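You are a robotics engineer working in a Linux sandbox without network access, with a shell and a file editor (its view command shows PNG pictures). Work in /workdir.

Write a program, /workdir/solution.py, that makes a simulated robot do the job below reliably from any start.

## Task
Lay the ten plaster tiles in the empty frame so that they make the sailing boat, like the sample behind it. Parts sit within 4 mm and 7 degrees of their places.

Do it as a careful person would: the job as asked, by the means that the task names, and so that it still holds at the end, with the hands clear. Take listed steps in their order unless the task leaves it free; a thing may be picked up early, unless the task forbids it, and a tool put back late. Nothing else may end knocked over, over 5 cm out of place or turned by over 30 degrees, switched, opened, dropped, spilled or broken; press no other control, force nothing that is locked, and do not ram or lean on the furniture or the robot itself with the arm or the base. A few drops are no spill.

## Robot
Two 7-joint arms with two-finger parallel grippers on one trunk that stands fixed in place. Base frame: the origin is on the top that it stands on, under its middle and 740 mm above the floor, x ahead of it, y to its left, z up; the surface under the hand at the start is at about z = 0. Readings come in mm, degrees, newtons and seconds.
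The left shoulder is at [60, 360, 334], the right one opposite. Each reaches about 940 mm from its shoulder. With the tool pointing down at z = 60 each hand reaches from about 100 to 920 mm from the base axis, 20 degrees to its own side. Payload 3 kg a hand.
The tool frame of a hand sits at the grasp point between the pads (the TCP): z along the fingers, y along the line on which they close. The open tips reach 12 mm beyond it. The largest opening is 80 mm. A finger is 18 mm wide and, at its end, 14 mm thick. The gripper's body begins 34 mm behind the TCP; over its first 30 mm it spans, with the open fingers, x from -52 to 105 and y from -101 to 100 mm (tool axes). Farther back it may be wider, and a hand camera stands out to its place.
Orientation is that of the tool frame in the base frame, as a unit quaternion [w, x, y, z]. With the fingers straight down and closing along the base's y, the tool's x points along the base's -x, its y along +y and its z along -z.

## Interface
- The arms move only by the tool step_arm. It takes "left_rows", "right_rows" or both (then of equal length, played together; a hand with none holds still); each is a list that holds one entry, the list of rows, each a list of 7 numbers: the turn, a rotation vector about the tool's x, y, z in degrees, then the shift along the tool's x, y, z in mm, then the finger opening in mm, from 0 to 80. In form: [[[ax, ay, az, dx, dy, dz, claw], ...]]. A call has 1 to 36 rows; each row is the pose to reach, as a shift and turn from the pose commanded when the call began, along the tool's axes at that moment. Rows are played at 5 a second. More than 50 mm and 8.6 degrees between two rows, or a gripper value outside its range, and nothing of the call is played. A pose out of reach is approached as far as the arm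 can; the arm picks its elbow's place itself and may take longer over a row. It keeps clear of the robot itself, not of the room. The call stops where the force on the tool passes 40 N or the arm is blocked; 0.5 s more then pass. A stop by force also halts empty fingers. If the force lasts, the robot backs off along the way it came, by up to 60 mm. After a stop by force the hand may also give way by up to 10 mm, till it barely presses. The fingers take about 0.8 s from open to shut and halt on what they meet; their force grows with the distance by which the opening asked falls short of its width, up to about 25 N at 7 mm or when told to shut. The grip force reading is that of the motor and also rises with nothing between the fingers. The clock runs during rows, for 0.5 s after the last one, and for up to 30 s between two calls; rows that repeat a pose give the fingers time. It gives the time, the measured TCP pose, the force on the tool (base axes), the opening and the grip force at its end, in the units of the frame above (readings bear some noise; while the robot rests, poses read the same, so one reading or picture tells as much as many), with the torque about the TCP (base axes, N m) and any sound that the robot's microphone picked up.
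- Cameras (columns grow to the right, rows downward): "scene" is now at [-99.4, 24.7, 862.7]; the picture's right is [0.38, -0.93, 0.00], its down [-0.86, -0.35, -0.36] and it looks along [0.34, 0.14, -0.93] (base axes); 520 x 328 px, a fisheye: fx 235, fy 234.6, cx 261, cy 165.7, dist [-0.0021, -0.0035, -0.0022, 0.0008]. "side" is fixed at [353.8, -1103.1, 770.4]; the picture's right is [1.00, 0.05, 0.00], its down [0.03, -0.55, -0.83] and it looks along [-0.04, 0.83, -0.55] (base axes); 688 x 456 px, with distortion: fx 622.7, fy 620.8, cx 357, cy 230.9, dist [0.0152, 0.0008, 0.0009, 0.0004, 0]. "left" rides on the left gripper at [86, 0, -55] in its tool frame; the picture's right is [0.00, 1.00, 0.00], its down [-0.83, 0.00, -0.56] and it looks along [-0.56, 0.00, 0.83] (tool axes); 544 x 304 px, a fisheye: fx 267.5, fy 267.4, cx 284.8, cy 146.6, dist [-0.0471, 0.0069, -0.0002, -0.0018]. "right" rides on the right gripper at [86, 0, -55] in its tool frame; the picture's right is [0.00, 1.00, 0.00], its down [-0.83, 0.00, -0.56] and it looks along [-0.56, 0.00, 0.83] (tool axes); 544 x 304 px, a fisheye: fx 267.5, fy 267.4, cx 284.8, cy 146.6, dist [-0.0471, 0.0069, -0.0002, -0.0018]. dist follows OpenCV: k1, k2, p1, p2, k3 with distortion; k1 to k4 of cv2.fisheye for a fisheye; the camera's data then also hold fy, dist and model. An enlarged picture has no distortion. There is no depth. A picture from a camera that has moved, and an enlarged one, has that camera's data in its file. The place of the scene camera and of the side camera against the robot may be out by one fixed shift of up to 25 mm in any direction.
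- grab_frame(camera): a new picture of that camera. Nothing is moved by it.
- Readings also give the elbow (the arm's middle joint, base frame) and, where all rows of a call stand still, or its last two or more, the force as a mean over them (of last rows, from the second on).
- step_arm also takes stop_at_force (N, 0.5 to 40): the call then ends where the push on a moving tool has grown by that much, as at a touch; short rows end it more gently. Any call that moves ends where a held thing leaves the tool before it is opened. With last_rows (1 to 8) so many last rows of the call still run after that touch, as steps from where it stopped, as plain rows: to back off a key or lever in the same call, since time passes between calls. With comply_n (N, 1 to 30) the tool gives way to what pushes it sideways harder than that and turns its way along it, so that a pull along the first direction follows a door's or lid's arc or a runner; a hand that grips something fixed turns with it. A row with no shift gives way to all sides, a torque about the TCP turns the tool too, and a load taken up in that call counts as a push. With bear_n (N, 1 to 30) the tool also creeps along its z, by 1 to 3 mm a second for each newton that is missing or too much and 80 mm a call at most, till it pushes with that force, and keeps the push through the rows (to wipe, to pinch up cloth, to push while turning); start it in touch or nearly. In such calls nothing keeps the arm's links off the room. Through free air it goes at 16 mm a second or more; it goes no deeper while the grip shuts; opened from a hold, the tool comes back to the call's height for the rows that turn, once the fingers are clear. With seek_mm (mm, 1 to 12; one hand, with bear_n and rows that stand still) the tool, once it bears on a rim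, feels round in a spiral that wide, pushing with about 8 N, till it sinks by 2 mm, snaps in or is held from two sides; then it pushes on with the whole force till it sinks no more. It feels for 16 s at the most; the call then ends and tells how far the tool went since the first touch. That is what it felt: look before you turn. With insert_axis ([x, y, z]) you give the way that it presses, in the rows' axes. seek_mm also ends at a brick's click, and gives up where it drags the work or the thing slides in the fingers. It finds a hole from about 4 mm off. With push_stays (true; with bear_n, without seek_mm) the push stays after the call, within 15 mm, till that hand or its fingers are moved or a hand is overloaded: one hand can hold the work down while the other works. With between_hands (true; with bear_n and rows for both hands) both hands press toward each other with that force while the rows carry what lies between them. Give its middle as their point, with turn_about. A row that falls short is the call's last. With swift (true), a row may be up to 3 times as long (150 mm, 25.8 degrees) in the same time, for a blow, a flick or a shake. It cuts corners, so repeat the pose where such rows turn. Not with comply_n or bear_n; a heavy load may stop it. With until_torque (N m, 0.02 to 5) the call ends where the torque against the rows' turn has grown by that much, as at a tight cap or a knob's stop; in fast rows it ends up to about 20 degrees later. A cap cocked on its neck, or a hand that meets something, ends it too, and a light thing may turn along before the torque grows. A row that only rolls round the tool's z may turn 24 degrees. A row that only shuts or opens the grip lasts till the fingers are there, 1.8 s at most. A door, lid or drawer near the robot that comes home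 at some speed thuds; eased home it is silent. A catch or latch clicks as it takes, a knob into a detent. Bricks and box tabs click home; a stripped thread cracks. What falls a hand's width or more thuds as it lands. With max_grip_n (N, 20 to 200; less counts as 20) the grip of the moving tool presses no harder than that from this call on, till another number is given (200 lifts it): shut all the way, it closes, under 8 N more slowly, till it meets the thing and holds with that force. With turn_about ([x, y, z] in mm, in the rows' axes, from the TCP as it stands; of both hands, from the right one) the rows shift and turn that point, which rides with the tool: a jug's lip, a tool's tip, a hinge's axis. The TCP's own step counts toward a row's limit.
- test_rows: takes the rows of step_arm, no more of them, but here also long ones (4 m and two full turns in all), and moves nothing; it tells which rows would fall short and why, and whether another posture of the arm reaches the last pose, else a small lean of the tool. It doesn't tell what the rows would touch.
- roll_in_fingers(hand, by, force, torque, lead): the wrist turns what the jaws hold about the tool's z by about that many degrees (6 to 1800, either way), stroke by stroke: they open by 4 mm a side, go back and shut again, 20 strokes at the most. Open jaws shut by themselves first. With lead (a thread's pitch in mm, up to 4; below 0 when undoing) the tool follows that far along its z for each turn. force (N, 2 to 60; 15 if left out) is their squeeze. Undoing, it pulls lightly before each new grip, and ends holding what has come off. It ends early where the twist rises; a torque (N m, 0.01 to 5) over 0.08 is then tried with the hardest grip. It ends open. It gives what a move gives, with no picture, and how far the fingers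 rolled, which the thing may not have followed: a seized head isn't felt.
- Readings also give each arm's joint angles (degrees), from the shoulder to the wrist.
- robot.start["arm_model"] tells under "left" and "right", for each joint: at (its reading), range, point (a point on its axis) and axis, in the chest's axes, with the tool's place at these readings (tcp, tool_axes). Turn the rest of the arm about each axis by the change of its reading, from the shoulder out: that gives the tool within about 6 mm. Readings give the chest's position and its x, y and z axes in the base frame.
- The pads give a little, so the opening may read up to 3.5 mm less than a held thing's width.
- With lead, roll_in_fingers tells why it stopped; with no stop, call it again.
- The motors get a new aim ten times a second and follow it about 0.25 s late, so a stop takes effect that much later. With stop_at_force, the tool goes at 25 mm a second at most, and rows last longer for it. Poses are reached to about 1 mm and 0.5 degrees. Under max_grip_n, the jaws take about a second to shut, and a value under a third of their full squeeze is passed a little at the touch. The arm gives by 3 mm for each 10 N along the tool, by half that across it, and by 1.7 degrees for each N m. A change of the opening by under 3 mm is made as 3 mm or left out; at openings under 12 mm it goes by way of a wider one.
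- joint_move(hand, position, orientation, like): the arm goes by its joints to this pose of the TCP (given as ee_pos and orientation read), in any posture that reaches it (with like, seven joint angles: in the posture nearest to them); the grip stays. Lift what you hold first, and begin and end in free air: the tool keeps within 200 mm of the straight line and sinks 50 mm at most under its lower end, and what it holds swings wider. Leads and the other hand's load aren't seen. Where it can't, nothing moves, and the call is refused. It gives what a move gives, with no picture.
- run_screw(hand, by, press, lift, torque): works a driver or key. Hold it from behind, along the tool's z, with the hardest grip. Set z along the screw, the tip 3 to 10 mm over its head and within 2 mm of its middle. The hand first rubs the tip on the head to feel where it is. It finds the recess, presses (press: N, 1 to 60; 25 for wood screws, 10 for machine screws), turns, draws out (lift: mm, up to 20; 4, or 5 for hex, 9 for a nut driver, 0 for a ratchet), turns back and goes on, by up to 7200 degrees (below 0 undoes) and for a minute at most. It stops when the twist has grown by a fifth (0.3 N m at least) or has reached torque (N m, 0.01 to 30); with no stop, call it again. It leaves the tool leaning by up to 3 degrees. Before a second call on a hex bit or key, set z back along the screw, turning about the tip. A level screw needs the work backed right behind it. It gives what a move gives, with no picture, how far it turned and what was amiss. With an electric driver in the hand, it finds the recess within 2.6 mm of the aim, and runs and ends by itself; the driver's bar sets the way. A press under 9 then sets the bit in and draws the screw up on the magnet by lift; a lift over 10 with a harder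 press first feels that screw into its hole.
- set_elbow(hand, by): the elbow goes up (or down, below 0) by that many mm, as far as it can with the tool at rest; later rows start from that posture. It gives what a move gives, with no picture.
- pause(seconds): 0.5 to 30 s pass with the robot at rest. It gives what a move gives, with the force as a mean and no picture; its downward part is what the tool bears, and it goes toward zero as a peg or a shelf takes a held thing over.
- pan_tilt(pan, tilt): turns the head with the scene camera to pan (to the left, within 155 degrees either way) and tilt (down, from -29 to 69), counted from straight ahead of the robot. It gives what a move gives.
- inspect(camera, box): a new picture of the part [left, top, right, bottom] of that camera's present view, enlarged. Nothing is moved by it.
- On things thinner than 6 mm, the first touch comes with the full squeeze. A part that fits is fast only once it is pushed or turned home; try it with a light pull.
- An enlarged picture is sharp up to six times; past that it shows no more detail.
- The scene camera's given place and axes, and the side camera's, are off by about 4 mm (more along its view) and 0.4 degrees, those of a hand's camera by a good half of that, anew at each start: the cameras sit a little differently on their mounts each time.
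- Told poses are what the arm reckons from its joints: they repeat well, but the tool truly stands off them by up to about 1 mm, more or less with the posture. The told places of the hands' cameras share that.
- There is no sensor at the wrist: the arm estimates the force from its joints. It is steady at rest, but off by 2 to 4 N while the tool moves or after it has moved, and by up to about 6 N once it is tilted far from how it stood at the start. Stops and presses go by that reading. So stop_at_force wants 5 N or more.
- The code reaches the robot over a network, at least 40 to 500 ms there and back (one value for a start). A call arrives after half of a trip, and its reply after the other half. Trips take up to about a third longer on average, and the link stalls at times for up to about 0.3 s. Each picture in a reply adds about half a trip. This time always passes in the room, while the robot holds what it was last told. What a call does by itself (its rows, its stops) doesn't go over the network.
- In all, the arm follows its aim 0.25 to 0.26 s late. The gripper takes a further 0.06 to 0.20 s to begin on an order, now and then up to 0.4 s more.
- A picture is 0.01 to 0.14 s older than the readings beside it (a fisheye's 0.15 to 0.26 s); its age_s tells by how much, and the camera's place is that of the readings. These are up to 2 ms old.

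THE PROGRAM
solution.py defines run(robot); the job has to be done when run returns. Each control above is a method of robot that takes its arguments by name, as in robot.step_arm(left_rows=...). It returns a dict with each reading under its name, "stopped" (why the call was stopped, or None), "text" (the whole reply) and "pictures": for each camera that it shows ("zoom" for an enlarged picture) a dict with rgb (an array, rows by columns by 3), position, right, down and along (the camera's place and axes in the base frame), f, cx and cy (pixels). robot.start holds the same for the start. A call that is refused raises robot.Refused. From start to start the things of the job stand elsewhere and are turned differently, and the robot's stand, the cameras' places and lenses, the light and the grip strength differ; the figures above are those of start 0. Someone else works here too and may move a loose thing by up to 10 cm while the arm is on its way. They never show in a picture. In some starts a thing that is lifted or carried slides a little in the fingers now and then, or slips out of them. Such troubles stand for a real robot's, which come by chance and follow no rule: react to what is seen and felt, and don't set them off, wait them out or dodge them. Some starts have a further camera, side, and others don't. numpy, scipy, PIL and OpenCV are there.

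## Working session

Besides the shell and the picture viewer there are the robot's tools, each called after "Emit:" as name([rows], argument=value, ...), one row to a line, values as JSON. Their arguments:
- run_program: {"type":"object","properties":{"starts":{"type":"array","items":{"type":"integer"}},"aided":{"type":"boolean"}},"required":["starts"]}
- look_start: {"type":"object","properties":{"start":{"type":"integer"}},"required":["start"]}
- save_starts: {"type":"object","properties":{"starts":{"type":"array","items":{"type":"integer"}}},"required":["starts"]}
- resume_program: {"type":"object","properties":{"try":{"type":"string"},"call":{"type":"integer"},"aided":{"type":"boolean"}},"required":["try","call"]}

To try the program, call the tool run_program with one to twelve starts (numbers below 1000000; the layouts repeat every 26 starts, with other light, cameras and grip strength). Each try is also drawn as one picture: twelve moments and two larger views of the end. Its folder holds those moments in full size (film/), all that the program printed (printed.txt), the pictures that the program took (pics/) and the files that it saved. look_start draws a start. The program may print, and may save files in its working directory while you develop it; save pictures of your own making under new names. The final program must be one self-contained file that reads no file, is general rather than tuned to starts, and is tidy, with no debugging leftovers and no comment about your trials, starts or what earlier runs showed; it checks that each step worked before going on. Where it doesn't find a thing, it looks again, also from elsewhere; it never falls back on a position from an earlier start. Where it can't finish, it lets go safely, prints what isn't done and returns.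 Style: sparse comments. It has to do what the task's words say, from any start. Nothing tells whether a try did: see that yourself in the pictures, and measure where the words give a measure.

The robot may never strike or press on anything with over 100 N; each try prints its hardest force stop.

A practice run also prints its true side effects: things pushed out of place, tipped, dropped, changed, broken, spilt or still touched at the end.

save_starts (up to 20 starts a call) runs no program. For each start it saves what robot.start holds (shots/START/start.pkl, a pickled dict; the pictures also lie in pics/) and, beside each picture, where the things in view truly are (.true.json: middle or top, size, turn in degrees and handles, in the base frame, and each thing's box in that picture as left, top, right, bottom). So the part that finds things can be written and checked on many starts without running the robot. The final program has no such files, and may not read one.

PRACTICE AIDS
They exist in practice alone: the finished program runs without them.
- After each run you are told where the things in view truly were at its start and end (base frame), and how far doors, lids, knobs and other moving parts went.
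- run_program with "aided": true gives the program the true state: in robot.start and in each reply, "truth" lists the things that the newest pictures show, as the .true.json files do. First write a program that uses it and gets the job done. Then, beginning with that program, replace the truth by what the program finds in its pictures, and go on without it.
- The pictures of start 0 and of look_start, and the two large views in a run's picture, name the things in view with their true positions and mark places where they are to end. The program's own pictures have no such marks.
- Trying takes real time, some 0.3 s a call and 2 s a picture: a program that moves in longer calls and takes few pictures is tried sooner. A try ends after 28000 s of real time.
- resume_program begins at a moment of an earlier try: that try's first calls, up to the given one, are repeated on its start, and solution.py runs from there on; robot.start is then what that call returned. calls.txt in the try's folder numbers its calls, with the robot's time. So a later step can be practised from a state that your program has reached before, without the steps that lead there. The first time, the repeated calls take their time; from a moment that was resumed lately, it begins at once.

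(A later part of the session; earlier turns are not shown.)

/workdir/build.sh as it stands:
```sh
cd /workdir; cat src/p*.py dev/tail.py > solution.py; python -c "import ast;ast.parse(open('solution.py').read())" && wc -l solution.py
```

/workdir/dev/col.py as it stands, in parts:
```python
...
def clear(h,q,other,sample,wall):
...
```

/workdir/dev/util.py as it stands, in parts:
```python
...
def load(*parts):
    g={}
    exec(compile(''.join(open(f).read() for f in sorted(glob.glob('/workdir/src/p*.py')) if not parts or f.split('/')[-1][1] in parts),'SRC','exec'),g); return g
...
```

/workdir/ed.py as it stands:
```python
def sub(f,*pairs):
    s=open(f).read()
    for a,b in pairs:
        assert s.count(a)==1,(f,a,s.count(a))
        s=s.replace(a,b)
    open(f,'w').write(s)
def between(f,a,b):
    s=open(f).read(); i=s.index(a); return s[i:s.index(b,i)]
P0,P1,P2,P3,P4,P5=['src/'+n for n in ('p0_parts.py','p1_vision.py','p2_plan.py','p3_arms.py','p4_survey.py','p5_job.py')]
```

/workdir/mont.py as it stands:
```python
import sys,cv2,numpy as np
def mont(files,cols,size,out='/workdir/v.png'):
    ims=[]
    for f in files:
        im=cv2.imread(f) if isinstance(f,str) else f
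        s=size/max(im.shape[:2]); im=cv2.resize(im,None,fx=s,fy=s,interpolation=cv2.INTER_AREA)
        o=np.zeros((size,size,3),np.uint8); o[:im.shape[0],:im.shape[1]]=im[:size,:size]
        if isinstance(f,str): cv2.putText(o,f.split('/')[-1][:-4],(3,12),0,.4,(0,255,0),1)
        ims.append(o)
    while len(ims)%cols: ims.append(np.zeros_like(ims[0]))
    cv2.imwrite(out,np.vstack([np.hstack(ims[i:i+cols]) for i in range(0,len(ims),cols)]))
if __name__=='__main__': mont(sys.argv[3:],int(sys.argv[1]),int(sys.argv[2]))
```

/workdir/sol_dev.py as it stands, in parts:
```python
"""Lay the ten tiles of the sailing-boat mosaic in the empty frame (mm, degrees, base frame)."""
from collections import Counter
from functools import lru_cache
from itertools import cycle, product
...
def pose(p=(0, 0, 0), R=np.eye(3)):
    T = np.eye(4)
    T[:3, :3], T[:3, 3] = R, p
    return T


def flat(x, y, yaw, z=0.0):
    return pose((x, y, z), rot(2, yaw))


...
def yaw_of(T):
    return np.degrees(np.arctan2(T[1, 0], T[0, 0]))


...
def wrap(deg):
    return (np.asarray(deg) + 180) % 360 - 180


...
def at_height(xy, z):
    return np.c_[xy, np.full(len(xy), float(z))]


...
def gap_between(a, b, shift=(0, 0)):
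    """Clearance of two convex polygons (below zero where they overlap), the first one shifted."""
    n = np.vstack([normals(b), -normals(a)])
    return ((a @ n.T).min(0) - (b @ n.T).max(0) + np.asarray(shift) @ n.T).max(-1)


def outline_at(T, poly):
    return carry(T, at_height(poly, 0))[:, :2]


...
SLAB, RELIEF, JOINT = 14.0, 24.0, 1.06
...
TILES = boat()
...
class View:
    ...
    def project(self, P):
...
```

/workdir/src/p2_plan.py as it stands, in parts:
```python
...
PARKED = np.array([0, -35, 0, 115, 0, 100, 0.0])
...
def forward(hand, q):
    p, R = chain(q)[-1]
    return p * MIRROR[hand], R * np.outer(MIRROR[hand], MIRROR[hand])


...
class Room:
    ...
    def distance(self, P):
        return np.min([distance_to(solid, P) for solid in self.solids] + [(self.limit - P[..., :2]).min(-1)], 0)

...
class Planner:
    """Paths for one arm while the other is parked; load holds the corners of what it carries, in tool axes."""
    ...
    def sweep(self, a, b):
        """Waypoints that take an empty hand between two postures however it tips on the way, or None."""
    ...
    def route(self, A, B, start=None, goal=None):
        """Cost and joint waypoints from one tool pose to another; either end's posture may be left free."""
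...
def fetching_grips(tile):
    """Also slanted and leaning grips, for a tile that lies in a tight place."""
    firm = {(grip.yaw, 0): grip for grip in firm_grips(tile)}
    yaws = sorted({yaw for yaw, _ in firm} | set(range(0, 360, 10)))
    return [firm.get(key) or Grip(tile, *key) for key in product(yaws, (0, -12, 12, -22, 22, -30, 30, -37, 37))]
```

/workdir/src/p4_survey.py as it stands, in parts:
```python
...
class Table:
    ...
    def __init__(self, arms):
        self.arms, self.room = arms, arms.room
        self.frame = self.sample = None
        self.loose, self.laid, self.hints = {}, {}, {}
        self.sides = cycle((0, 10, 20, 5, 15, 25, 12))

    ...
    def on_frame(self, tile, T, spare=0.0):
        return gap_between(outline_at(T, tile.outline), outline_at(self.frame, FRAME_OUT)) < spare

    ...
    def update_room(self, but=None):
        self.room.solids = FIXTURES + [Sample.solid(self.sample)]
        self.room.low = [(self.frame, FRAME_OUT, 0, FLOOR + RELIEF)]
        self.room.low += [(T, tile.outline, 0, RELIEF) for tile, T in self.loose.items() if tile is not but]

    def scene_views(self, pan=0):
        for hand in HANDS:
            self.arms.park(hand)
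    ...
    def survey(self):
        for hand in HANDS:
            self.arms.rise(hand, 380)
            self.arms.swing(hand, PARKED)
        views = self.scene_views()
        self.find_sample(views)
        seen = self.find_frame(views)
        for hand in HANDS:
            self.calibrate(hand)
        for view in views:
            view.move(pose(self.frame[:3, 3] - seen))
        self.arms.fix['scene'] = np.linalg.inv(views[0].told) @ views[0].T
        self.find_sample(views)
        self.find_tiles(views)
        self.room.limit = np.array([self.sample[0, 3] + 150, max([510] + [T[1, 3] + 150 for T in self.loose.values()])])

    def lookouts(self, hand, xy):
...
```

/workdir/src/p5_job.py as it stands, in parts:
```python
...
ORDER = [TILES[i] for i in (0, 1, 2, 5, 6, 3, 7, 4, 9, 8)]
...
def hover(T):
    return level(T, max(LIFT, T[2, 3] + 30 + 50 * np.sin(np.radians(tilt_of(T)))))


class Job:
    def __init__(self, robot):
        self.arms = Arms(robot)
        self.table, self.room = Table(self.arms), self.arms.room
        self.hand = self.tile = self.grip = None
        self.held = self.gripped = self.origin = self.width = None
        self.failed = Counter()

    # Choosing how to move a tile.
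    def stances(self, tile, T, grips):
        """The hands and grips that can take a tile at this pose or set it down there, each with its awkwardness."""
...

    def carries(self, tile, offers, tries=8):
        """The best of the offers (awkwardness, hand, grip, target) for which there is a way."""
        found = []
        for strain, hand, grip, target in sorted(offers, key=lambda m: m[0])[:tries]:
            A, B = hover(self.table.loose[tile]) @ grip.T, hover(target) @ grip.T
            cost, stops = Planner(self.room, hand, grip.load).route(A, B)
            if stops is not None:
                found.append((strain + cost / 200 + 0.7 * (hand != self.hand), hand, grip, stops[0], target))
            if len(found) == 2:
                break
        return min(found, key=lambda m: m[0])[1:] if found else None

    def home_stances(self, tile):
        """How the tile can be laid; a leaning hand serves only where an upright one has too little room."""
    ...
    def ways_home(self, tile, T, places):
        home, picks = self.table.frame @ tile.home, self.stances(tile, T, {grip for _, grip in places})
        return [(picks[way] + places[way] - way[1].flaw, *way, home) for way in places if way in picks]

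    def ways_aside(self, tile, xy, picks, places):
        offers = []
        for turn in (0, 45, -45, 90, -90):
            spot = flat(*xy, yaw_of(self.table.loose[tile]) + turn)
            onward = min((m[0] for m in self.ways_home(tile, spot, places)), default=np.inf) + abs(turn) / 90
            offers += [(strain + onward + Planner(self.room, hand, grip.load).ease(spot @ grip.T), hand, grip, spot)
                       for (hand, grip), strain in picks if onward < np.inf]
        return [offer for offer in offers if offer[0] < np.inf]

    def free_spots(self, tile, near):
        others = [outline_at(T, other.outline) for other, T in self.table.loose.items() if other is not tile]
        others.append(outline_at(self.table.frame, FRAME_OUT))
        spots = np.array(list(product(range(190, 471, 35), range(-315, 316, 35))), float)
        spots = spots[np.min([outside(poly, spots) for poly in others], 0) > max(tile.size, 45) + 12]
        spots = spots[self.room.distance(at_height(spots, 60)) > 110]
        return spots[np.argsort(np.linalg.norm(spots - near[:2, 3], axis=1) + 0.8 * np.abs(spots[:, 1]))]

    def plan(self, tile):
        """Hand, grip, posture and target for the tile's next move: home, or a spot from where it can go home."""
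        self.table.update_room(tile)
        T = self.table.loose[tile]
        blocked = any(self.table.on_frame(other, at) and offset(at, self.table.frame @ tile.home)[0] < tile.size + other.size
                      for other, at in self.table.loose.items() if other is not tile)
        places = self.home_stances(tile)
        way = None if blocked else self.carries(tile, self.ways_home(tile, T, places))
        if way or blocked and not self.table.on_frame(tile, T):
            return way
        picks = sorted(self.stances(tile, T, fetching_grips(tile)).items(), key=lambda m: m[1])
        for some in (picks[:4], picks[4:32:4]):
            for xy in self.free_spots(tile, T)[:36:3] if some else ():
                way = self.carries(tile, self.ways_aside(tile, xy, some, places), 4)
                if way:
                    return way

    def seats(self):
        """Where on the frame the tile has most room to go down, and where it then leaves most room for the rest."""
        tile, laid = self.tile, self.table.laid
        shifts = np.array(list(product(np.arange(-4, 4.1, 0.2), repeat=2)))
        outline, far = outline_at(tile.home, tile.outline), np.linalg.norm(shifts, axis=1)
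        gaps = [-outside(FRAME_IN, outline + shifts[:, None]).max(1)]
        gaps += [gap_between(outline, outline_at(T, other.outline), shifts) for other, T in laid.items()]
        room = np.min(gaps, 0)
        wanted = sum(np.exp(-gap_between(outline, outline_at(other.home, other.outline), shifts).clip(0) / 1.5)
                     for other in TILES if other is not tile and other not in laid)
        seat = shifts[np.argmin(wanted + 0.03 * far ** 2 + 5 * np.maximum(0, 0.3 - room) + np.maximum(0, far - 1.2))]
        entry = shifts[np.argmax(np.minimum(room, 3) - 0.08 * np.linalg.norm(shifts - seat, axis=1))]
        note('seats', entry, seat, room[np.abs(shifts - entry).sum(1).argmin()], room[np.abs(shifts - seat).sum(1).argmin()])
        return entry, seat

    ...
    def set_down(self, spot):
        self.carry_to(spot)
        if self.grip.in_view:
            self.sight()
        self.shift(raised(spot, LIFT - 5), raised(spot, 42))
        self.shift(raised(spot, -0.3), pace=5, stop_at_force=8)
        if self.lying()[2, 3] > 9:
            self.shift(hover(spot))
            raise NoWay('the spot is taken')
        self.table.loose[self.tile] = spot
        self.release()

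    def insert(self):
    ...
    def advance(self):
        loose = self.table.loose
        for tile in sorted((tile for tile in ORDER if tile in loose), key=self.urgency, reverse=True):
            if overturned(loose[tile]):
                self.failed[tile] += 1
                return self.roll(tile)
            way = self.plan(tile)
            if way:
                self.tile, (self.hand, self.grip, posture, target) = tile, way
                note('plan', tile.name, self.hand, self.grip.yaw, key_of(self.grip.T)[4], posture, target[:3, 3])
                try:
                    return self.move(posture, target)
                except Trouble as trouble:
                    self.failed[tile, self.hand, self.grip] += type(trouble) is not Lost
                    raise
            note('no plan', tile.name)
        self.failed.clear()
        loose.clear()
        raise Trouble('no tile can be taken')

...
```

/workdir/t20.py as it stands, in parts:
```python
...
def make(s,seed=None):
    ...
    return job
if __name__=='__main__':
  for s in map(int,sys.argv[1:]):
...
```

```bash
cd /workdir; grep -v "  check\|\] frame \|seats\|seated\|\] down" runs/037_start152/log.txt | cut -c1-210 | awk 'NR<=14 || /star|TROUBLE|STOP|REFUS|refused|posture/' | head -70
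```

```text
[12 p6 10s] scene frame 0.82
[24 p9 33s] calibrated left [-0.08 -1.55  1.78 -0.04  0.15  0.18  0.73 -0.67 -0.07] 0.65 3
[37 p12 59s] calibrated right [ 1.2   1.6  -1.31 -0.19  0.05  0.07 -1.02  1.31 -0.05] 0.55 3
[37 p12 59s] found small-cloud sky tile 0.88 [ 168.71 -157.48]
[37 p12 59s] found sun sky tile 0.86 [265.33 413.8 ]
[37 p12 59s] found flower sail tile 0.83 [398.44 332.57]
[37 p12 59s] found large-cloud sky tile 0.82 [513.47 428.58]
[37 p12 59s] found white-fish sea tile 0.78 [385.36 -65.29]
[37 p12 59s] found shell wave tile 0.76 [ 489.01 -127.13]
[37 p12 59s] found hull tile 0.76 [193.63 -60.37]
[37 p12 59s] found orange-fish sea tile 0.66 [352.63 472.48]
[37 p12 59s] found heart sail tile 0.56 [313.15  -9.58]
[45 p16 76s] scene frame 0.82
[56 p19 96s] locate star wave tile 0.0 None None
[63 p21 109s] found star wave tile 0.8 [223.53 554.42]
[214 p65 307s] no plan star wave tile
[237 p68 347s] no plan star wave tile
[271 p80 385s] no plan star wave tile
[310 p94 434s] no plan star wave tile
[334 p102 464s] no plan star wave tile
[360 p110 498s] no plan star wave tile
[360 p110 498s] TROUBLE no tile can be taken 
[379 p117 525s] locate star wave tile 0.11 [355.25 149.92   6.     3.52  38.06 -22.22] 37.98
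[386 p119 537s] found star wave tile 0.79 [223.71 554.27]
[386 p119 537s] no plan star wave tile
[386 p119 537s] TROUBLE no tile can be taken 
[403 p126 561s] locate star wave tile 0.18 [353.57 155.42  10.81  -9.09  45.41   6.08] 46.29
[410 p128 574s] found star wave tile 0.78 [223.7 554.5]
[410 p128 574s] no plan star wave tile
[410 p128 574s] TROUBLE no tile can be taken 
[427 p135 598s] locate star wave tile 0.11 [357.66 160.59   9.77  44.85 -36.61 156.28] 40.37
[434 p137 611s] found star wave tile 0.79 [223.5  554.09]
[434 p137 611s] no plan star wave tile
[434 p137 611s] TROUBLE no tile can be taken 
[451 p144 633s] locate star wave tile 0.07 [ 366.03  149.91   -3.11  -11.76   12.97 -164.05] 12.07
[458 p146 648s] found star wave tile 0.76 [224.02 554.22]
[458 p146 648s] no plan star wave tile
[458 p146 648s] TROUBLE no tile can be taken 
[475 p153 672s] locate star wave tile 0.12 [354.08 153.25   8.63  -3.05  24.53   1.72] 24.72
[482 p155 684s] found star wave tile 0.68 [223.86 554.16]
[482 p155 684s] plan star wave tile left 30 37.0 [  91.51   80.38  -64.3   169.96   78.73   57.49 -112.  ] [295. 315.   0.]
[488 p156 696s] look star wave tile 0.88 [-0.79 -1.12  0.14  0.   -0.   -0.71]
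[496 p157 705s] TROUBLE there is no free way 
[515 p157 727s] TROUBLE the star wave tile was put down where it was 
[536 p164 754s] locate star wave tile 0.18 [349.18 155.26  11.76  69.87  -1.34 133.91] 53.23
[543 p166 769s] found star wave tile 0.69 [223.05 553.56]
[543 p166 769s] no plan star wave tile
[543 p166 769s] TROUBLE no tile can be taken 
[560 p173 791s] locate star wave tile 0.22 [349.29 157.97  15.04  46.07  -9.2  160.15] 32.48
[567 p175 804s] found star wave tile 0.77 [223.32 553.34]
[567 p175 804s] no plan star wave tile
[567 p175 804s] TROUBLE no tile can be taken 
[584 p182 827s] locate star wave tile 0.14 [353.88 159.66   7.54  16.59  46.24  -0.2 ] 49.12
[591 p184 839s] found star wave tile 0.79 [222.76 553.53]
[591 p184 839s] no plan star wave tile
[591 p184 839s] TROUBLE no tile can be taken 
```

```bash
cd /workdir; grep "plan\|TROUBLE\|STOP\|REFUS\|SOUND\|roll\|locate" runs/037_start147/log.txt | cut -c1-170 | head -90
```

```text
[37 p12 65s] plan orange-fish sea tile left 270 0.0 [-102.04  -29.25  108.58  155.3    64.28   30.94  -68.  ] [204.46 102.77  14.  ]
[64 p20 111s] plan white-fish sea tile right 270 0.0 [  26.2    21.54    2.56  133.16   -2.19   25.34 -178.  ] [220.09  21.41  13.78]
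[100 p32 162s] plan shell wave tile right 132 0.0 [123.16  21.35 -82.82 166.95  65.33  23.43  82.  ] [224.37 127.42  14.15]
[127 p40 201s] plan small-cloud sky tile left 160 -22.0 [ 63.21  32.23  17.84 124.98   8.37   4.45 -36.  ] [ 260. -280.    0.]
[150 p43 239s] plan small-cloud sky tile left 180 0.0 [ 37.53  50.36  40.86  96.19 -41.4   49.62 -56.  ] [ 260. -280.    0.]
[168 p46 267s] plan small-cloud sky tile left 180 0.0 [ 37.62  50.43  40.87  96.08 -41.42  49.68 -56.  ] [ 260. -280.    0.]
[186 p49 294s] plan small-cloud sky tile left 180 0.0 [ 34.98  52.38  44.48  95.83 -45.26  51.37 -54.  ] [ 260. -280.    0.]
[204 p52 322s] plan small-cloud sky tile left 180 0.0 [ 35.03  52.32  44.38  95.84 -45.16  51.32 -54.  ] [ 260. -280.    0.]
[222 p55 351s] plan small-cloud sky tile left 180 0.0 [ 37.71  50.32  40.8   96.22 -41.34  49.58 -56.  ] [ 260. -280.    0.]
[240 p58 379s] plan small-cloud sky tile left 180 0.0 [ 37.17  50.7   41.46  96.1  -42.04  49.91 -56.  ] [ 260. -280.    0.]
[258 p61 406s] plan small-cloud sky tile left 180 0.0 [ 37.04  50.79  41.67  96.12 -42.26  49.99 -56.  ] [ 260. -280.    0.]
[276 p64 434s] plan small-cloud sky tile left 180 0.0 [ 37.01  50.83  41.72  96.09 -42.32  50.03 -56.  ] [ 260. -280.    0.]
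[294 p67 461s] plan small-cloud sky tile left 180 0.0 [ 37.25  50.6   41.37  96.2  -41.94  49.83 -56.  ] [ 260. -280.    0.]
[309 p70 485s] STOPPED step_arm stopped in row 10 (left hand): the force on the tool changed by as much as was asked; the commanded pose now l
[312 p70 489s] plan small-cloud sky tile left 180 0.0 [ 37.07  50.8   41.62  96.06 -42.22  50.   -56.  ] [ 260. -280.    0.]
[330 p73 516s] plan small-cloud sky tile left 180 0.0 [ 37.    50.84  41.74  96.09 -42.34  50.04 -56.  ] [ 260. -280.    0.]
[348 p76 545s] plan small-cloud sky tile left 180 0.0 [ 36.72  50.98  42.06  96.12 -42.68  50.16 -56.  ] [ 260. -280.    0.]
[358 p78 562s] STOPPED step_arm stopped in row 6 (left hand): the held thing left the tool; the commanded pose is now the measured one
[358 p78 562s] TROUBLE the small-cloud sky tile slipped out 
[369 p81 581s] locate small-cloud sky tile 0.84 [ 245.39 -277.8    -0.32   -2.08    0.37   17.13] 2.11
[369 p81 581s] plan small-cloud sky tile left 180 0.0 [ 33.56  53.12  47.15  97.25 -48.08  52.02 -62.  ] [ 260. -280.    0.]
[388 p84 613s] plan small-cloud sky tile left 180 0.0 [ 36.81  50.99  42.03  96.09 -42.65  50.16 -66.  ] [ 260. -280.    0.]
[406 p87 640s] plan small-cloud sky tile left 180 0.0 [ 36.63  51.13  42.25  96.02 -42.88  50.29 -66.  ] [ 260. -280.    0.]
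[424 p90 668s] plan small-cloud sky tile left 180 0.0 [ 36.38  51.25  42.49  96.02 -43.14  50.39 -66.  ] [ 260. -280.    0.]
[439 p93 690s] STOPPED step_arm stopped in row 10 (left hand): the force on the tool changed by as much as was asked; the commanded pose now l
[442 p93 694s] plan small-cloud sky tile left 180 0.0 [ 36.31  51.28  42.55  96.03 -43.21  50.41 -66.  ] [ 260. -280.    0.]
[460 p96 722s] plan small-cloud sky tile left 180 0.0 [ 36.03  51.57  43.04  95.94 -43.73  50.67 -66.  ] [ 260. -280.    0.]
[478 p99 749s] plan small-cloud sky tile left 180 0.0 [ 35.96  51.58  43.08  95.96 -43.77  50.68 -66.  ] [ 260. -280.    0.]
[496 p102 776s] plan small-cloud sky tile left 180 0.0 [ 36.18  51.51  42.91  95.92 -43.59  50.62 -66.  ] [ 260. -280.    0.]
[514 p105 804s] plan small-cloud sky tile left 180 0.0 [ 35.89  51.64  43.18  95.95 -43.88  50.73 -66.  ] [ 260. -280.    0.]
[524 p107 820s] STOPPED step_arm stopped in row 5 (left hand): the held thing left the tool; the commanded pose is now the measured one
[524 p107 820s] TROUBLE the small-cloud sky tile slipped out 
[535 p110 839s] locate small-cloud sky tile 0.83 [ 254.32 -277.85    0.16   -2.82   -0.14   14.82] 2.82
[535 p110 839s] plan small-cloud sky tile left 180 0.0 [ 37.17  50.14  41.54  97.21 -42.08  49.43 -68.  ] [ 260. -280.    0.]
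[553 p113 870s] plan small-cloud sky tile left 180 0.0 [ 35.89  51.57  43.15  96.04 -43.84  50.67 -68.  ] [ 260. -280.    0.]
[571 p116 898s] plan small-cloud sky tile left 180 0.0 [ 35.44  52.03  43.82  95.84 -44.57  51.07 -68.  ] [ 260. -280.    0.]
[589 p119 925s] plan small-cloud sky tile left 180 0.0 [ 35.04  52.33  44.35  95.79 -45.13  51.33 -68.  ] [ 260. -280.    0.]
[607 p122 952s] plan small-cloud sky tile left 180 0.0 [ 37.56  50.45  40.89  96.06 -41.45  49.7  -70.  ] [ 260. -280.    0.]
[625 p125 980s] plan small-cloud sky tile left 180 0.0 [ 37.51  50.39  40.96  96.23 -41.51  49.65 -70.  ] [ 260. -280.    0.]
[643 p128 1007s] plan small-cloud sky tile left 180 0.0 [ 37.41  50.51  41.16  96.19 -41.72  49.74 -70.  ] [ 260. -280.    0.]
[658 p131 1030s] STOPPED step_arm stopped in row 10 (left hand): the force on the tool changed by as much as was asked; the commanded pose now l
[661 p131 1034s] plan small-cloud sky tile left 180 0.0 [ 37.38  50.52  41.21  96.21 -41.77  49.76 -70.  ] [ 260. -280.    0.]
[679 p134 1062s] plan small-cloud sky tile left 180 0.0 [ 37.63  50.35  40.88  96.23 -41.42  49.61 -70.  ] [ 260. -280.    0.]
[697 p137 1089s] plan small-cloud sky tile left 180 0.0 [ 37.23  50.59  41.34  96.2  -41.91  49.82 -70.  ] [ 260. -280.    0.]
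[715 p140 1116s] plan small-cloud sky tile left 180 0.0 [ 36.67  51.01  42.1   96.1  -42.72  50.18 -70.  ] [ 260. -280.    0.]
[733 p143 1142s] plan small-cloud sky tile left 180 0.0 [ 36.87  50.83  41.83  96.19 -42.43  50.03 -70.  ] [ 260. -280.    0.]
[751 p146 1170s] plan small-cloud sky tile left 180 0.0 [ 36.73  51.02  42.07  96.06 -42.69  50.19 -70.  ] [ 260. -280.    0.]
[769 p149 1197s] plan small-cloud sky tile left 180 0.0 [ 36.67  51.06  42.14  96.05 -42.76  50.22 -70.  ] [ 260. -280.    0.]
[787 p152 1223s] plan small-cloud sky tile left 180 0.0 [ 36.38  51.22  42.47  96.05 -43.12  50.37 -70.  ] [ 260. -280.    0.]
[805 p155 1250s] plan small-cloud sky tile left 180 0.0 [ 36.34  51.38  42.68  95.95 -43.34  50.51 -70.  ] [ 260. -280.    0.]
[823 p158 1277s] plan small-cloud sky tile left 180 0.0 [ 36.12  51.47  42.85  95.95 -43.53  50.58 -70.  ] [ 260. -280.    0.]
[841 p161 1304s] plan small-cloud sky tile left 180 0.0 [ 35.89  51.63  43.22  95.99 -43.92  50.72 -70.  ] [ 260. -280.    0.]
[856 p164 1327s] STOPPED step_arm stopped in row 10 (left hand): the force on the tool changed by as much as was asked; the commanded pose now l
[859 p164 1331s] plan small-cloud sky tile left 180 0.0 [ 35.64  51.83  43.57  95.96 -44.29  50.89 -70.  ] [ 260. -280.    0.]
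[877 p167 1359s] plan small-cloud sky tile left 180 0.0 [ 35.49  51.94  43.76  95.95 -44.5   50.99 -70.  ] [ 260. -280.    0.]
[895 p170 1386s] plan small-cloud sky tile left 180 0.0 [ 35.21  52.15  44.13  95.93 -44.89  51.17 -70.  ] [ 260. -280.    0.]
[910 p173 1409s] STOPPED step_arm stopped in row 10 (left hand): the force on the tool changed by as much as was asked; the commanded pose now l
[913 p173 1414s] plan small-cloud sky tile left 180 0.0 [ 35.09  52.28  44.31  95.85 -45.08  51.29 -70.  ] [ 260. -280.    0.]
[928 p176 1437s] STOPPED step_arm stopped in row 10 (left hand): the force on the tool changed by as much as was asked; the commanded pose now l
[931 p176 1441s] plan small-cloud sky tile left 180 0.0 [ 35.07  52.27  44.34  95.91 -45.12  51.27 -70.  ] [ 260. -280.    0.]
[941 p178 1457s] STOPPED step_arm stopped in row 5 (left hand): the held thing left the tool; the commanded pose is now the measured one
[941 p178 1457s] TROUBLE the small-cloud sky tile slipped out 
[952 p181 1476s] locate small-cloud sky tile 0.65 [ 256.75 -279.04   -0.26    0.73   -0.17    9.43] 0.75
[952 p181 1476s] plan small-cloud sky tile left 180 0.0 [ 37.72  50.19  40.9   96.55 -41.43  49.47 -74.  ] [ 260. -280.    0.]
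[970 p184 1507s] plan small-cloud sky tile left 0 0.0 [ 60.99  41.31  12.94  98.3  -12.81  41.84  90.  ] [263.66 130.93  13.67]
[998 p192 1554s] plan large-cloud sky tile left 0 0.0 [ 68.35  20.06 -78.07 164.23  60.86  22.6  -68.  ] [299.61 123.08  13.87]
[1024 p200 1590s] plan star wave tile left 72 0.0 [ 93.02  22.32 -82.96 166.94  66.53  24.27 -70.  ] [252.58   2.57  13.74]
[1065 p214 1652s] plan sun sky tile right 192 0.0 [ 40.84  47.57  35.54  97.09 -35.78  47.21 -84.  ] [303.65  21.05  14.27]
[1069 p215 1661s] plan sun sky tile right 192 0.0 [ 45.13  59.73  38.38  75.99 -39.4   57.66 -78.  ] [303.65  21.05  14.27]
[1079 p217 1674s] STOPPED step_arm stopped in row 6 (right hand): the held thing left the tool; the commanded pose is now the measured one
[1079 p217 1674s] TROUBLE the sun sky tile slipped out 
[1091 p220 1695s] locate sun sky tile 0.78 [287.14 338.99   0.58   0.42   0.53 -27.19] 0.67
[1091 p220 1695s] plan sun sky tile right 237 0.0 [  46.15   58.8    36.5    76.42  -37.42   56.86 -120.  ] [303.65  21.05  14.27]
[1116 p228 1732s] plan hull tile left 180 0.0 [ 53.45  20.13  22.27 138.28 -18.61  24.12 -24.  ] [239.01  65.9   14.1 ]
[1144 p236 1778s] plan flower sail tile right 270 0.0 [ 69.62  45.23  -7.7   90.1    7.71  45.19 -44.  ] [275.32  47.68  14.19]
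[1171 p244 1819s] plan heart sail tile left 228 0.0 [ 77.74  27.63  -8.38 122.53   7.7   30.32  32.  ] [268.88  83.39  14.31]
```

```bash
cd /workdir; for s in 146 148; do echo == $s; n=$(grep -n "does not sit right" runs/037_start$s/log.txt | head -1 | cut -d: -f1); a=$(head -$n runs/037_start$s/log.txt | grep -n "\] plan" | tail -1 | cut -d: -f1); sed -n "${a},$((n+4))p" runs/037_start$s/log.txt | awk '!/check 1/ || $0 ~ /sail|hull|sun|star/' | cut -c1-150 | tail -32; done
```

```text
== 146
[145 p43 255s] plan small-cloud sky tile left 180 0.0 [ 49.69  51.96  27.03  83.71 -27.43  50.96  -4.  ] [324.07  -4.01  14.03]
[150 p44 264s] look small-cloud sky tile 0.72 [ 0.72 -0.12 -0.08  0.   -0.   -0.28]
[155 p44 272s] grip 15.3 16.21 [-0.1  -0.02 -0.3   0.16  0.   -0.18] [-0.1, 0.9, 1.0]
[156 p45 272s] gripped 0.97 [ 0.07 -0.35  0.01  0.03  0.01 -0.06] [0.26 0.23 0.29 0.29 0.28 0.45] 1
[161 p46 280s] held 0.91 0.52 [ 0.18  1.47 -0.84 -0.14  0.2   0.94] h0 0.91
[162 p47 280s] frame 0.94 [ 0.05  0.26 -0.23 -0.13 -0.07 -0.01] [0.26 0.13 0.16 0.11 0.12 0.12]
[162 p47 280s] seats [2.  1.4] [-0.8 -0.2] 3.02 0.33
[164 p48 283s] held 0.94 0.52 [ 0.4   1.68 -1.08 -0.17 -0.24  1.33] h0 0.88
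[165 p49 283s] frame 0.95 [ 0.15 -0.12  0.3  -0.01  0.01 -0.04] [0.34 0.13 0.14 0.12 0.12 0.12]
[166 p49 288s] STOPPED step_arm stopped in row 6 (left hand): the force on the tool changed by as much as was asked; the commanded pose now li
[166 p49 288s] down 3.92 [ 0.25  0.25  3.92 -0.08  0.26  0.1 ] [0.2, 1.7, 2.0]
[167 p49 290s] seated [ 2.18  1.36  3.81  0.25  0.18 -0.04] [-4.3, -2.9, 8.2]
[172 p51 295s] frame 0.98 [ 0.01 -0.06 -0.11  0.02  0.03  0.08] [0.25 0.08 0.11 0.12 0.09 0.07]
[176 p53 301s] frame 0.99 [-1.09 -0.52  0.13 -0.03 -0.    0.1 ] [0.1  0.05 0.1  0.1  0.1  0.05]
[180 p55 306s] frame 0.99 [ 0.51  0.22 -0.08  0.02 -0.02 -0.01] [0.09 0.07 0.11 0.12 0.09 0.06]
[180 p55 306s]   check 2 small-cloud  0.5 [-2.26 -1.48 -1.43 -2.33 -4.69 -1.  ] 4.0 [0.69 0.92 1.43 2.74 1.35 1.25]
[185 p57 314s] frame 0.88 [-0.61  0.47  0.06  0.07  0.14  0.05] [0.1  0.06 0.13 0.13 0.11 0.06]
[185 p57 314s]   check 3 small-cloud  0.54 [-0.92  1.94  1.   -0.5   1.81  0.41] 1.88 [0.31 0.81 0.59 2.28 1.   0.84]
[185 p57 314s] TROUBLE a tile does not sit right 
[195 p60 331s] locate small-cloud sky tile 0.68 [ 326.65   -4.99   14.32    2.78   -0.44 -152.57] 2.05
[195 p60 331s] fallen 0 [262.75 -21.37   7.03] [-0. -0.  1.]
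[195 p60 331s] plan large-cloud sky tile left 0 0.0 [  12.49   10.89   -6.62  152.15    4.26   17.08 -108.  ] [326.58 -42.55  14.16]
[199 p61 338s] look large-cloud sky tile 0.78 [ 0.42 -2.25  0.09 -0.   -0.    0.45]
== 148
[320 p90 522s] plan hull tile left 180 0.0 [ 79.85  25.33  -3.38 126.32   3.04  28.43 -34.  ] [278.29  12.72  13.51]
[324 p91 527s] look hull tile 0.85 [1.88 1.55 0.12 0.   0.   0.51]
[329 p91 535s] grip 13.9 15.0 [-0.24 -0.02  0.   -0.14  0.19  0.04] [0.8, -0.9, 0.9]
[330 p92 535s] gripped 0.97 [ 0.32  0.87 -0.07 -0.02 -0.08 -0.15] [0.23 0.28 0.26 0.29 0.23 0.46] 1
[335 p93 544s] held 0.99 0.52 [-0.15 -0.75 -0.57 -0.11  0.33  0.68] h0 0.99
[336 p94 544s] frame 1.0 [0.04 0.94 0.26 0.03 0.04 0.04] [0.09 0.11 0.11 0.15 0.09 0.07]
[336 p94 544s] seats [0.  1.2] [0.4 0.2] 1.43 0.42
[338 p95 547s] held 0.99 0.52 [-0.22 -0.71 -0.34 -0.09  0.25  0.5 ] h0 0.99
[339 p96 547s] frame 0.99 [-0.02 -0.1   0.17  0.01  0.02 -0.01] [0.09 0.13 0.1  0.15 0.08 0.08]
[340 p96 550s] down 1.76 [-0.19 -0.11  1.76  0.08 -0.1  -0.08] [0.1, -0.2, 0.0]
[341 p96 551s] seated [ 0.17 -0.47  0.56  0.08 -0.1  -0.01] [-0.5, -0.3, -0.8]
[346 p98 556s] frame 0.9 [ 0.91  0.21 -0.24  0.01 -0.05 -0.  ] [0.07 0.1  0.1  0.13 0.08 0.06]
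[346 p98 556s]   check 1 star wave ti 0.72 [ 0.8  -0.87 -0.01 -0.    0.02 -0.18] 0.02 [0.24 0.17 0.47 0.5  0.5  0.69]
[346 p98 556s]   check 1 sun sky tile 0.98 [ 0.48 -0.16  0.58  0.21  0.18  0.1 ] 0.83 [0.14 0.18 0.28 0.48 0.38 0.2 ]
[346 p98 556s]   check 1 hull tile 0.72 [-0.18 -0.42  0.24  0.    0.21  0.17] 0.45 [0.35 0.15 0.43 0.5  0.4  0.25]
[353 p100 569s] frame 0.86 [-1.39 -1.13  0.08 -0.01 -0.02 -0.01] [0.09 0.08 0.16 0.14 0.1  0.06]
[357 p102 575s] frame 0.88 [ 0.52  0.48 -0.1  -0.18  0.03 -0.08] [0.11 0.09 0.17 0.1  0.13 0.06]
[357 p102 575s]   check 2 hull tile 0.59 [ 0.6  -1.28  0.74 -3.97 -1.38 -1.12] 2.46 [0.35 0.28 0.3  1.07 0.71 0.38]
[362 p104 585s] frame 0.87 [-0.02 -0.38  0.29  0.16  0.07  0.1 ] [0.09 0.08 0.15 0.11 0.11 0.06]
[362 p104 585s]   check 3 hull tile 0.6 [ 0.34 -1.27  0.85 -3.7  -0.45 -0.63] 1.94 [0.26 0.23 0.18 0.83 0.33 0.18]
[362 p104 585s] TROUBLE a tile does not sit right 
[377 p107 618s] locate hull tile 0.52 [278.6   12.42  14.95  -2.93   1.22 -75.07] 2.95
[377 p107 618s] fallen 0 [297.99  19.75   6.96] [0. 0. 1.]
[377 p107 618s] plan flower sail tile left 90 0.0 [ 12.35   3.26   7.25 164.95  -2.    11.83 -58.  ] [314.54  -2.83  13.95]
[378 p107 625s] posture off [ 37.    0.6 -11.8 165.2   0.5  14.2 -40.5] [ 15.37   0.56   9.6  165.21  -0.3   14.21 -40.  ]
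```

```bash
cd /workdir; cat dev/util.py | sed -n 1,40p | cut -c1-200; ls runs/037_start152/pics | head -24 | tr '\n' ' '
```

```text
import glob,json,pickle,sys,time
import numpy as np, cv2
sys.path.insert(0,'/workdir')
from mont import mont
np.set_printoptions(precision=2,suppress=True,linewidth=200)
def load(*parts):
    g={}
    exec(compile(''.join(open(f).read() for f in sorted(glob.glob('/workdir/src/p*.py')) if not parts or f.split('/')[-1][1] in parts),'SRC','exec'),g); return g
KEY=['sea85','sea95','wave45','wave44','hull108','sky56','sky88','sky73','sail60','sail47']
def truth(s):
    T={}
    for f in glob.glob(f'/workdir/shots/{s%26}/pics/*.true.json'):
        for t in json.load(open(f))['things']: T[t['name'].split()[0]+str(int(t['size'][0]))]=t
    return T
def tile_pose(g,i,t):
    tile=g['TILES'][i]; o=g['grown'](g['grown'](tile.outline,-1.5),0); c=(o.min(0)+o.max(0))/2
    return g['flat'](*t['centre'][:2],t['yaw'])@g['pose']((*-c,0))
def draw(g,view,items,z=2):
    im=cv2.resize(np.uint8(view.rgb)[:,:,::-1],None,fx=z,fy=z,interpolation=cv2.INTER_CUBIC)
    for thing,T in items:
        for poly,h in thing.rims:
            for p in view.project(g['carry'](T,g['at_height'](g['along_outline'](poly,4,0)[0],h-.55))):
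                if np.abs(p).max()<3000: cv2.circle(im,tuple(int(round(v)) for v in (p+.5)*z-.5),1,(0,255,0),-1)
    return im
def pic(g,run,n,fix=None):
    f=glob.glob(f'/workdir/runs/{run}*/pics/{n:03d}_*.png')[0] if isinstance(n,int) else n
    d=json.load(open(f[:-4]+'.json')); d['rgb']=cv2.imread(f)[:,:,::-1]
    return g['View'](d) if fix is None else g['View'](d,fix)
def fits(g,run):
    d=glob.glob(f'/workdir/runs/{run}*')[0]
    metas=[(f,json.load(open(f))) for f in sorted(glob.glob(d+'/pics/*.json')) if 'true' not in f]
    for r in pickle.load(open(d+'/fits.pkl','rb')):
        def get(r=r):
            out=[]
            for k,(told,T,f,c) in enumerate(r['views']):
                fn=min(metas,key=lambda m:np.abs(np.array(m[1]['position'])-told[:3,3]).sum()+abs(m[1]['f']-f[0])+abs(m[1]['cx']-c[0])+np.abs(np.array(m[1]['along'])-told[:3,2]).sum()*100)[0]
                v=pic(g,run,fn[:-5]+'.png'); v.T=T; v.file=fn; v.blind=r['vb'][k] if 'vb' in r else []; out.append(v)
            return out
        r['get']=get; r['obj']=g['Frame'] if r['thing']<0 else g['TILES'][r['thing']]
        yield r
000_left.json 000_left.png 000_right.json 000_right.png 000_scene.json 000_scene.png 000_side.json 000_side.png 001_left.json 001_left.png 002_right.json 002_right.png 011_scene.json 011_scene.png 012_zoom.json 012_zoom.png 013_zoom.json 013_zoom.png 014_zoom.json 014_zoom.png 019_zoom.json 019_zoom.png 024_zoom.json 024_zoom.png 
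```

```bash
cd /workdir; cat > t42.py <<'EOF'
from dev.util import *
g=load()
ims=[]
for run,n in (('037_start152',11),('037_start149',11)):
    f=sorted(glob.glob(f'/workdir/runs/{run}/pics/*_scene.png'))[1]
    v=pic(g,run,f); z=2
    im=cv2.resize(np.uint8(v.rgb)[:,:,::-1],None,fx=z,fy=z,interpolation=cv2.INTER_CUBIC)
    for y in (600,700,800,900):
        P=np.array([(x,y,0) for x in range(-50,851,25)],float)
        for p in v.project(P): cv2.circle(im,tuple(int(a) for a in (p+.5)*z),1,(0,0,255),-1)
        cv2.putText(im,str(y),tuple(int(a) for a in (v.project(P[-1])+.5)*z),0,.35,(0,0,255),1)
    ims.append(im[:,:620])
cv2.imwrite('v.png',np.hstack(ims))
EOF
python t42.py
```

```text
(no output)
```

View /workdir/v.png

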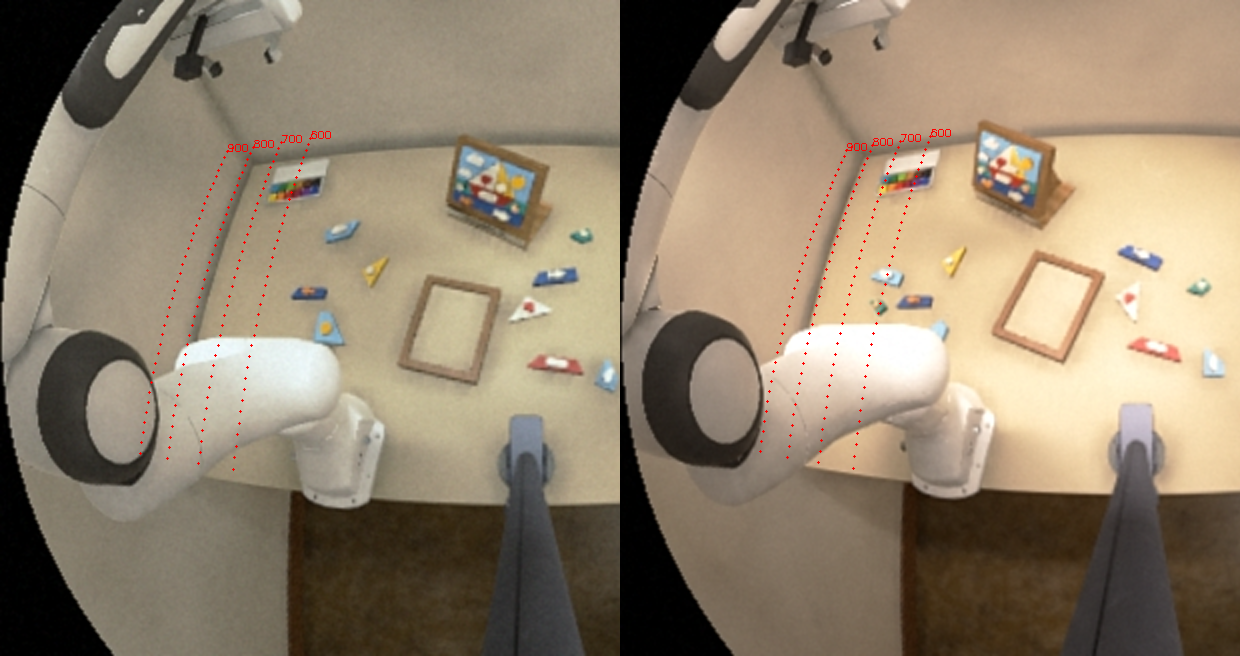

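```bash
cd /workdir; python - <<'EOF'
from ed import *
sub(P0,("from collections import Counter\n","from collections import Counter, defaultdict\n"))
sub(P4,("self.loose, self.laid, self.hints = {}, {}, {}","self.loose, self.laid, self.hints, self.first = {}, {}, {}, {}"),
("""        self.room.low += [(T, tile.outline, 0, RELIEF) for tile, T in self.loose.items() if tile is not but]
""","""        self.room.low += [(T, tile.outline, 0, RELIEF) for tile, T in self.loose.items() if tile is not but]
        for tile, T in self.loose.items():
            self.room.limit[1] = max(self.room.limit[1], self.first.setdefault(tile, T)[1, 3] + 150, T[1, 3] + 80)
"""),
("""        self.room.limit = np.array([self.sample[0, 3] + 150, max([510] + [T[1, 3] + 150 for T in self.loose.values()])])
""","""        self.room.limit[0] = self.sample[0, 3] + 150
        self.update_room()
"""))
sub(P5,("        self.failed = Counter()\n","        self.failed, self.stops = Counter(), defaultdict(list)\n"),
("    def carries(self, tile, offers, tries=8):\n        \"\"\"The best of the offers (awkwardness, hand, grip, target) for which there is a way.\"\"\"",
 "    def carries(self, T, offers, tries=8):\n        \"\"\"The best of the offers (awkwardness, hand, grip, target) for which there is a way from a pose.\"\"\""),
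("A, B = hover(self.table.loose[tile]) @ grip.T, hover(target) @ grip.T\n            cost, stops = Planner(self.room, hand, grip.load).route(A, B)",
 "cost, stops = Planner(self.room, hand, grip.load).route(hover(T) @ grip.T, hover(target) @ grip.T)"),
("default=np.inf) + abs(turn) / 90","default=20) + abs(turn) / 90"),
("for (hand, grip), strain in picks if onward < np.inf]","for (hand, grip), strain in picks]"),
(between(P5,"        places = self.home_stances(tile)\n","    def seats("),
"""        places, astray = self.home_stances(tile), self.table.on_frame(tile, T)
        way = None if blocked else self.carries(T, self.ways_home(tile, T, places))
        if way or blocked and not astray:
            return way
        picks, nearest = sorted(self.stances(tile, T, fetching_grips(tile)).items(), key=lambda m: m[1]), None
        spots = [xy for xy in self.free_spots(tile, T) if all(np.linalg.norm(xy - old) > 45 for old in self.stops[tile])]
        for some, xy in product(filter(None, (picks[:4], picks[4:32:4])), spots[:36:3]):
            way = self.carries(T, self.ways_aside(tile, xy, some, places), 4)
            if way and self.carries(way[-1], self.ways_home(tile, way[-1], places)):
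                return way
            nearest = nearest or way
        return nearest if astray or len(self.stops[tile]) < 3 else None

"""),
("""        self.table.loose[self.tile] = spot
""","""        self.table.loose[self.tile] = spot
        self.stops[self.tile].append(spot[:2, 3])
"""),
("""        self.failed.clear()
        loose.clear()
""","""        for known in (loose, self.failed, self.stops):
            known.clear()
"""))
EOF
cat > t43.py <<'EOF'
# offline planning with disturbed layouts
from t20 import *
def trial(s,seed,wild):
    job=make(s); tb=job.table; job.stops=defaultdict(list); r=np.random.default_rng(seed)
    job.room.limit[1]=510; tb.update_room()
    if abs(wrap(yaw_of(tb.frame)-yaw_of(tb.sample)))>80 and seed%2: tb.frame=tb.frame@flat(0,0,180)
    tb.frame=tb.frame@flat(*r.normal(size=2),r.normal()*.5); tb.sample=tb.sample@flat(*r.normal(size=2)*5,r.normal()*2)
    for t in tb.loose: tb.loose[t]=tb.loose[t]@flat(*r.normal(size=2)*1.5,r.normal()*2)
    for t in TILES if wild else ():
        for k in range(20):
            T=tb.loose[t]@flat(*r.uniform(-70,70,2),r.uniform(-40,40)); o=outline_at(T,t.outline)
            if not tb.on_frame(t,T,10) and job.room.distance(at_height(o,10)).min()>12 and all(gap_between(o,outline_at(P,u.outline))>10 for u,P in tb.loose.items() if u is not t):
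                tb.loose[t]=T; break
    out=[]; t0=time.time(); n=0; slow=0
    while tb.loose and n<25:
        n+=1
        for tile in [t for t in ORDER if t in tb.loose]:
            t=time.time(); way=job.plan(tile); P=tb.loose[tile]; slow=max(slow,time.time()-t)
            if way:
                hand,grip,q,target=way; job.hand=hand
                pl=Planner(job.room,hand); H=pose(*forward(hand,PARKED))
                if pl.route(H,pose(*forward(hand,q)),PARKED,q)[1] is None and pl.sweep(PARKED,q) is None: out.append(f'APPROACH {TILES.index(tile)} {P[:2,3].round()} {q.round()}')
                if target[2,3]>5: del tb.loose[tile]; tb.laid[tile]=tile.home
                else:
                    tb.loose[tile]=target@flat(*r.normal(size=2)*1.5,r.normal()*2); job.stops[tile].append(target[:2,3])
                break
            out.append(f'NOPLAN {TILES.index(tile)} {P[:2,3].round()} {yaw_of(P):.0f}')
        else: break
    many={TILES.index(t):len(v) for t,v in job.stops.items() if len(v)>1}
    print(s,seed,'LEFT' if tb.loose else 'ok',[TILES.index(t) for t in tb.loose],'moves',n,'%.0fs'%(time.time()-t0),'slowest %.0f'%slow,many or '',*dict.fromkeys(out),flush=True)
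if __name__=='__main__':
    wild=int(sys.argv[1])
    for seed in map(int,sys.argv[2:]):
        for s in range(26): trial(s,seed*100+s+seed,wild)
EOF
sh build.sh; export OMP_NUM_THREADS=1 OPENBLAS_NUM_THREADS=1; (python t43.py 0 1 2 3 > o1.txt 2>&1 &); (python t43.py 1 4 5 6 > o2.txt 2>&1 &); sleep 570; cat o1.txt o2.txt | cut -c1-200
```

```text
1761 solution.py
0 101 ok [] moves 11 16s slowest 4 
1 102 ok [] moves 12 38s slowest 27 
2 103 ok [] moves 11 11s slowest 3 
3 104 ok [] moves 12 16s slowest 4 
4 105 ok [] moves 12 17s slowest 3 
5 106 ok [] moves 13 16s slowest 3 
6 107 ok [] moves 11 13s slowest 4 
7 108 ok [] moves 13 23s slowest 6 
8 109 ok [] moves 12 15s slowest 3 
9 110 ok [] moves 14 28s slowest 5 
10 111 ok [] moves 12 14s slowest 3 
11 112 ok [] moves 13 20s slowest 5 
12 113 ok [] moves 10 10s slowest 1 
13 114 ok [] moves 13 23s slowest 5 
14 115 ok [] moves 12 16s slowest 4 
15 116 ok [] moves 12 16s slowest 3 
16 117 ok [] moves 12 15s slowest 4 
17 118 ok [] moves 11 16s slowest 4 
18 119 ok [] moves 12 19s slowest 4 
19 120 ok [] moves 13 21s slowest 5 
20 121 ok [] moves 13 21s slowest 4 
21 122 ok [] moves 12 15s slowest 3 
22 123 ok [] moves 12 19s slowest 4 
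23 124 ok [] moves 10 9s slowest 1 
24 125 ok [] moves 11 16s slowest 3 
25 126 ok [] moves 11 13s slowest 4 
0 202 ok [] moves 11 13s slowest 4 
1 203 ok [] moves 11 13s slowest 3 
2 204 ok [] moves 11 14s slowest 3 
3 205 ok [] moves 12 16s slowest 4 
4 206 ok [] moves 12 17s slowest 3 
5 207 ok [] moves 14 23s slowest 5 
6 208 ok [] moves 11 13s slowest 4 
0 404 ok [] moves 13 24s slowest 5 
1 405 ok [] moves 13 25s slowest 5 
2 406 ok [] moves 11 14s slowest 4 
3 407 ok [] moves 12 19s slowest 3 
4 408 ok [] moves 12 16s slowest 4 
5 409 ok [] moves 14 20s slowest 3 
6 410 ok [] moves 12 18s slowest 4 
7 411 ok [] moves 12 19s slowest 5 
8 412 ok [] moves 12 14s slowest 3 
9 413 ok [] moves 13 27s slowest 6 
10 414 LEFT [5] moves 10 14s slowest 1  NOPLAN 5 [ 176. -432.] -36
11 415 LEFT [3] moves 10 14s slowest 1  NOPLAN 3 [183. 427.] 160
12 416 ok [] moves 10 9s slowest 1 
13 417 ok [] moves 13 28s slowest 10 
14 418 ok [] moves 12 17s slowest 5 
15 419 ok [] moves 11 13s slowest 3 
16 420 ok [] moves 12 18s slowest 5 
17 421 ok [] moves 12 21s slowest 5 
18 422 ok [] moves 11 17s slowest 4 
19 423 ok [] moves 14 28s slowest 4 
20 424 ok [] moves 12 17s slowest 4 
21 425 ok [] moves 11 12s slowest 2 
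22 426 ok [] moves 11 13s slowest 3 
23 427 ok [] moves 12 19s slowest 3 
24 428 ok [] moves 11 16s slowest 3 
25 429 ok [] moves 12 16s slowest 4 
0 505 ok [] moves 10 9s slowest 1 
1 506 ok [] moves 13 19s slowest 4 
2 507 ok [] moves 11 15s slowest 5 
3 508 ok [] moves 13 21s slowest 5 
4 509 ok [] moves 11 12s slowest 3 
5 510 ok [] moves 12 14s slowest 3 
6 511 ok [] moves 10 8s slowest 1 
```

```bash
cd /workdir; for i in $(seq 1 56); do pgrep -f t43.py >/dev/null || break; sleep 10; done; pgrep -f t43.py; wc -l o1.txt o2.txt; grep -h "LEFT\|{\|NOPLAN\|APPROACH\|Error" o1.txt o2.txt | cut -c1-200
```

```text
  78 o1.txt
  78 o2.txt
 156 total
10 414 LEFT [5] moves 10 14s slowest 1  NOPLAN 5 [ 176. -432.] -36
11 415 LEFT [3] moves 10 14s slowest 1  NOPLAN 3 [183. 427.] 160
7 512 ok [] moves 11 17s slowest 5  APPROACH 0 [350. 240.] [119.  18. -80. 166.  59.  21. -98.]
9 615 LEFT [4] moves 12 25s slowest 5  NOPLAN 4 [83. 34.] 121
11 617 LEFT [3] moves 12 41s slowest 23  NOPLAN 3 [181. 435.] -146
```

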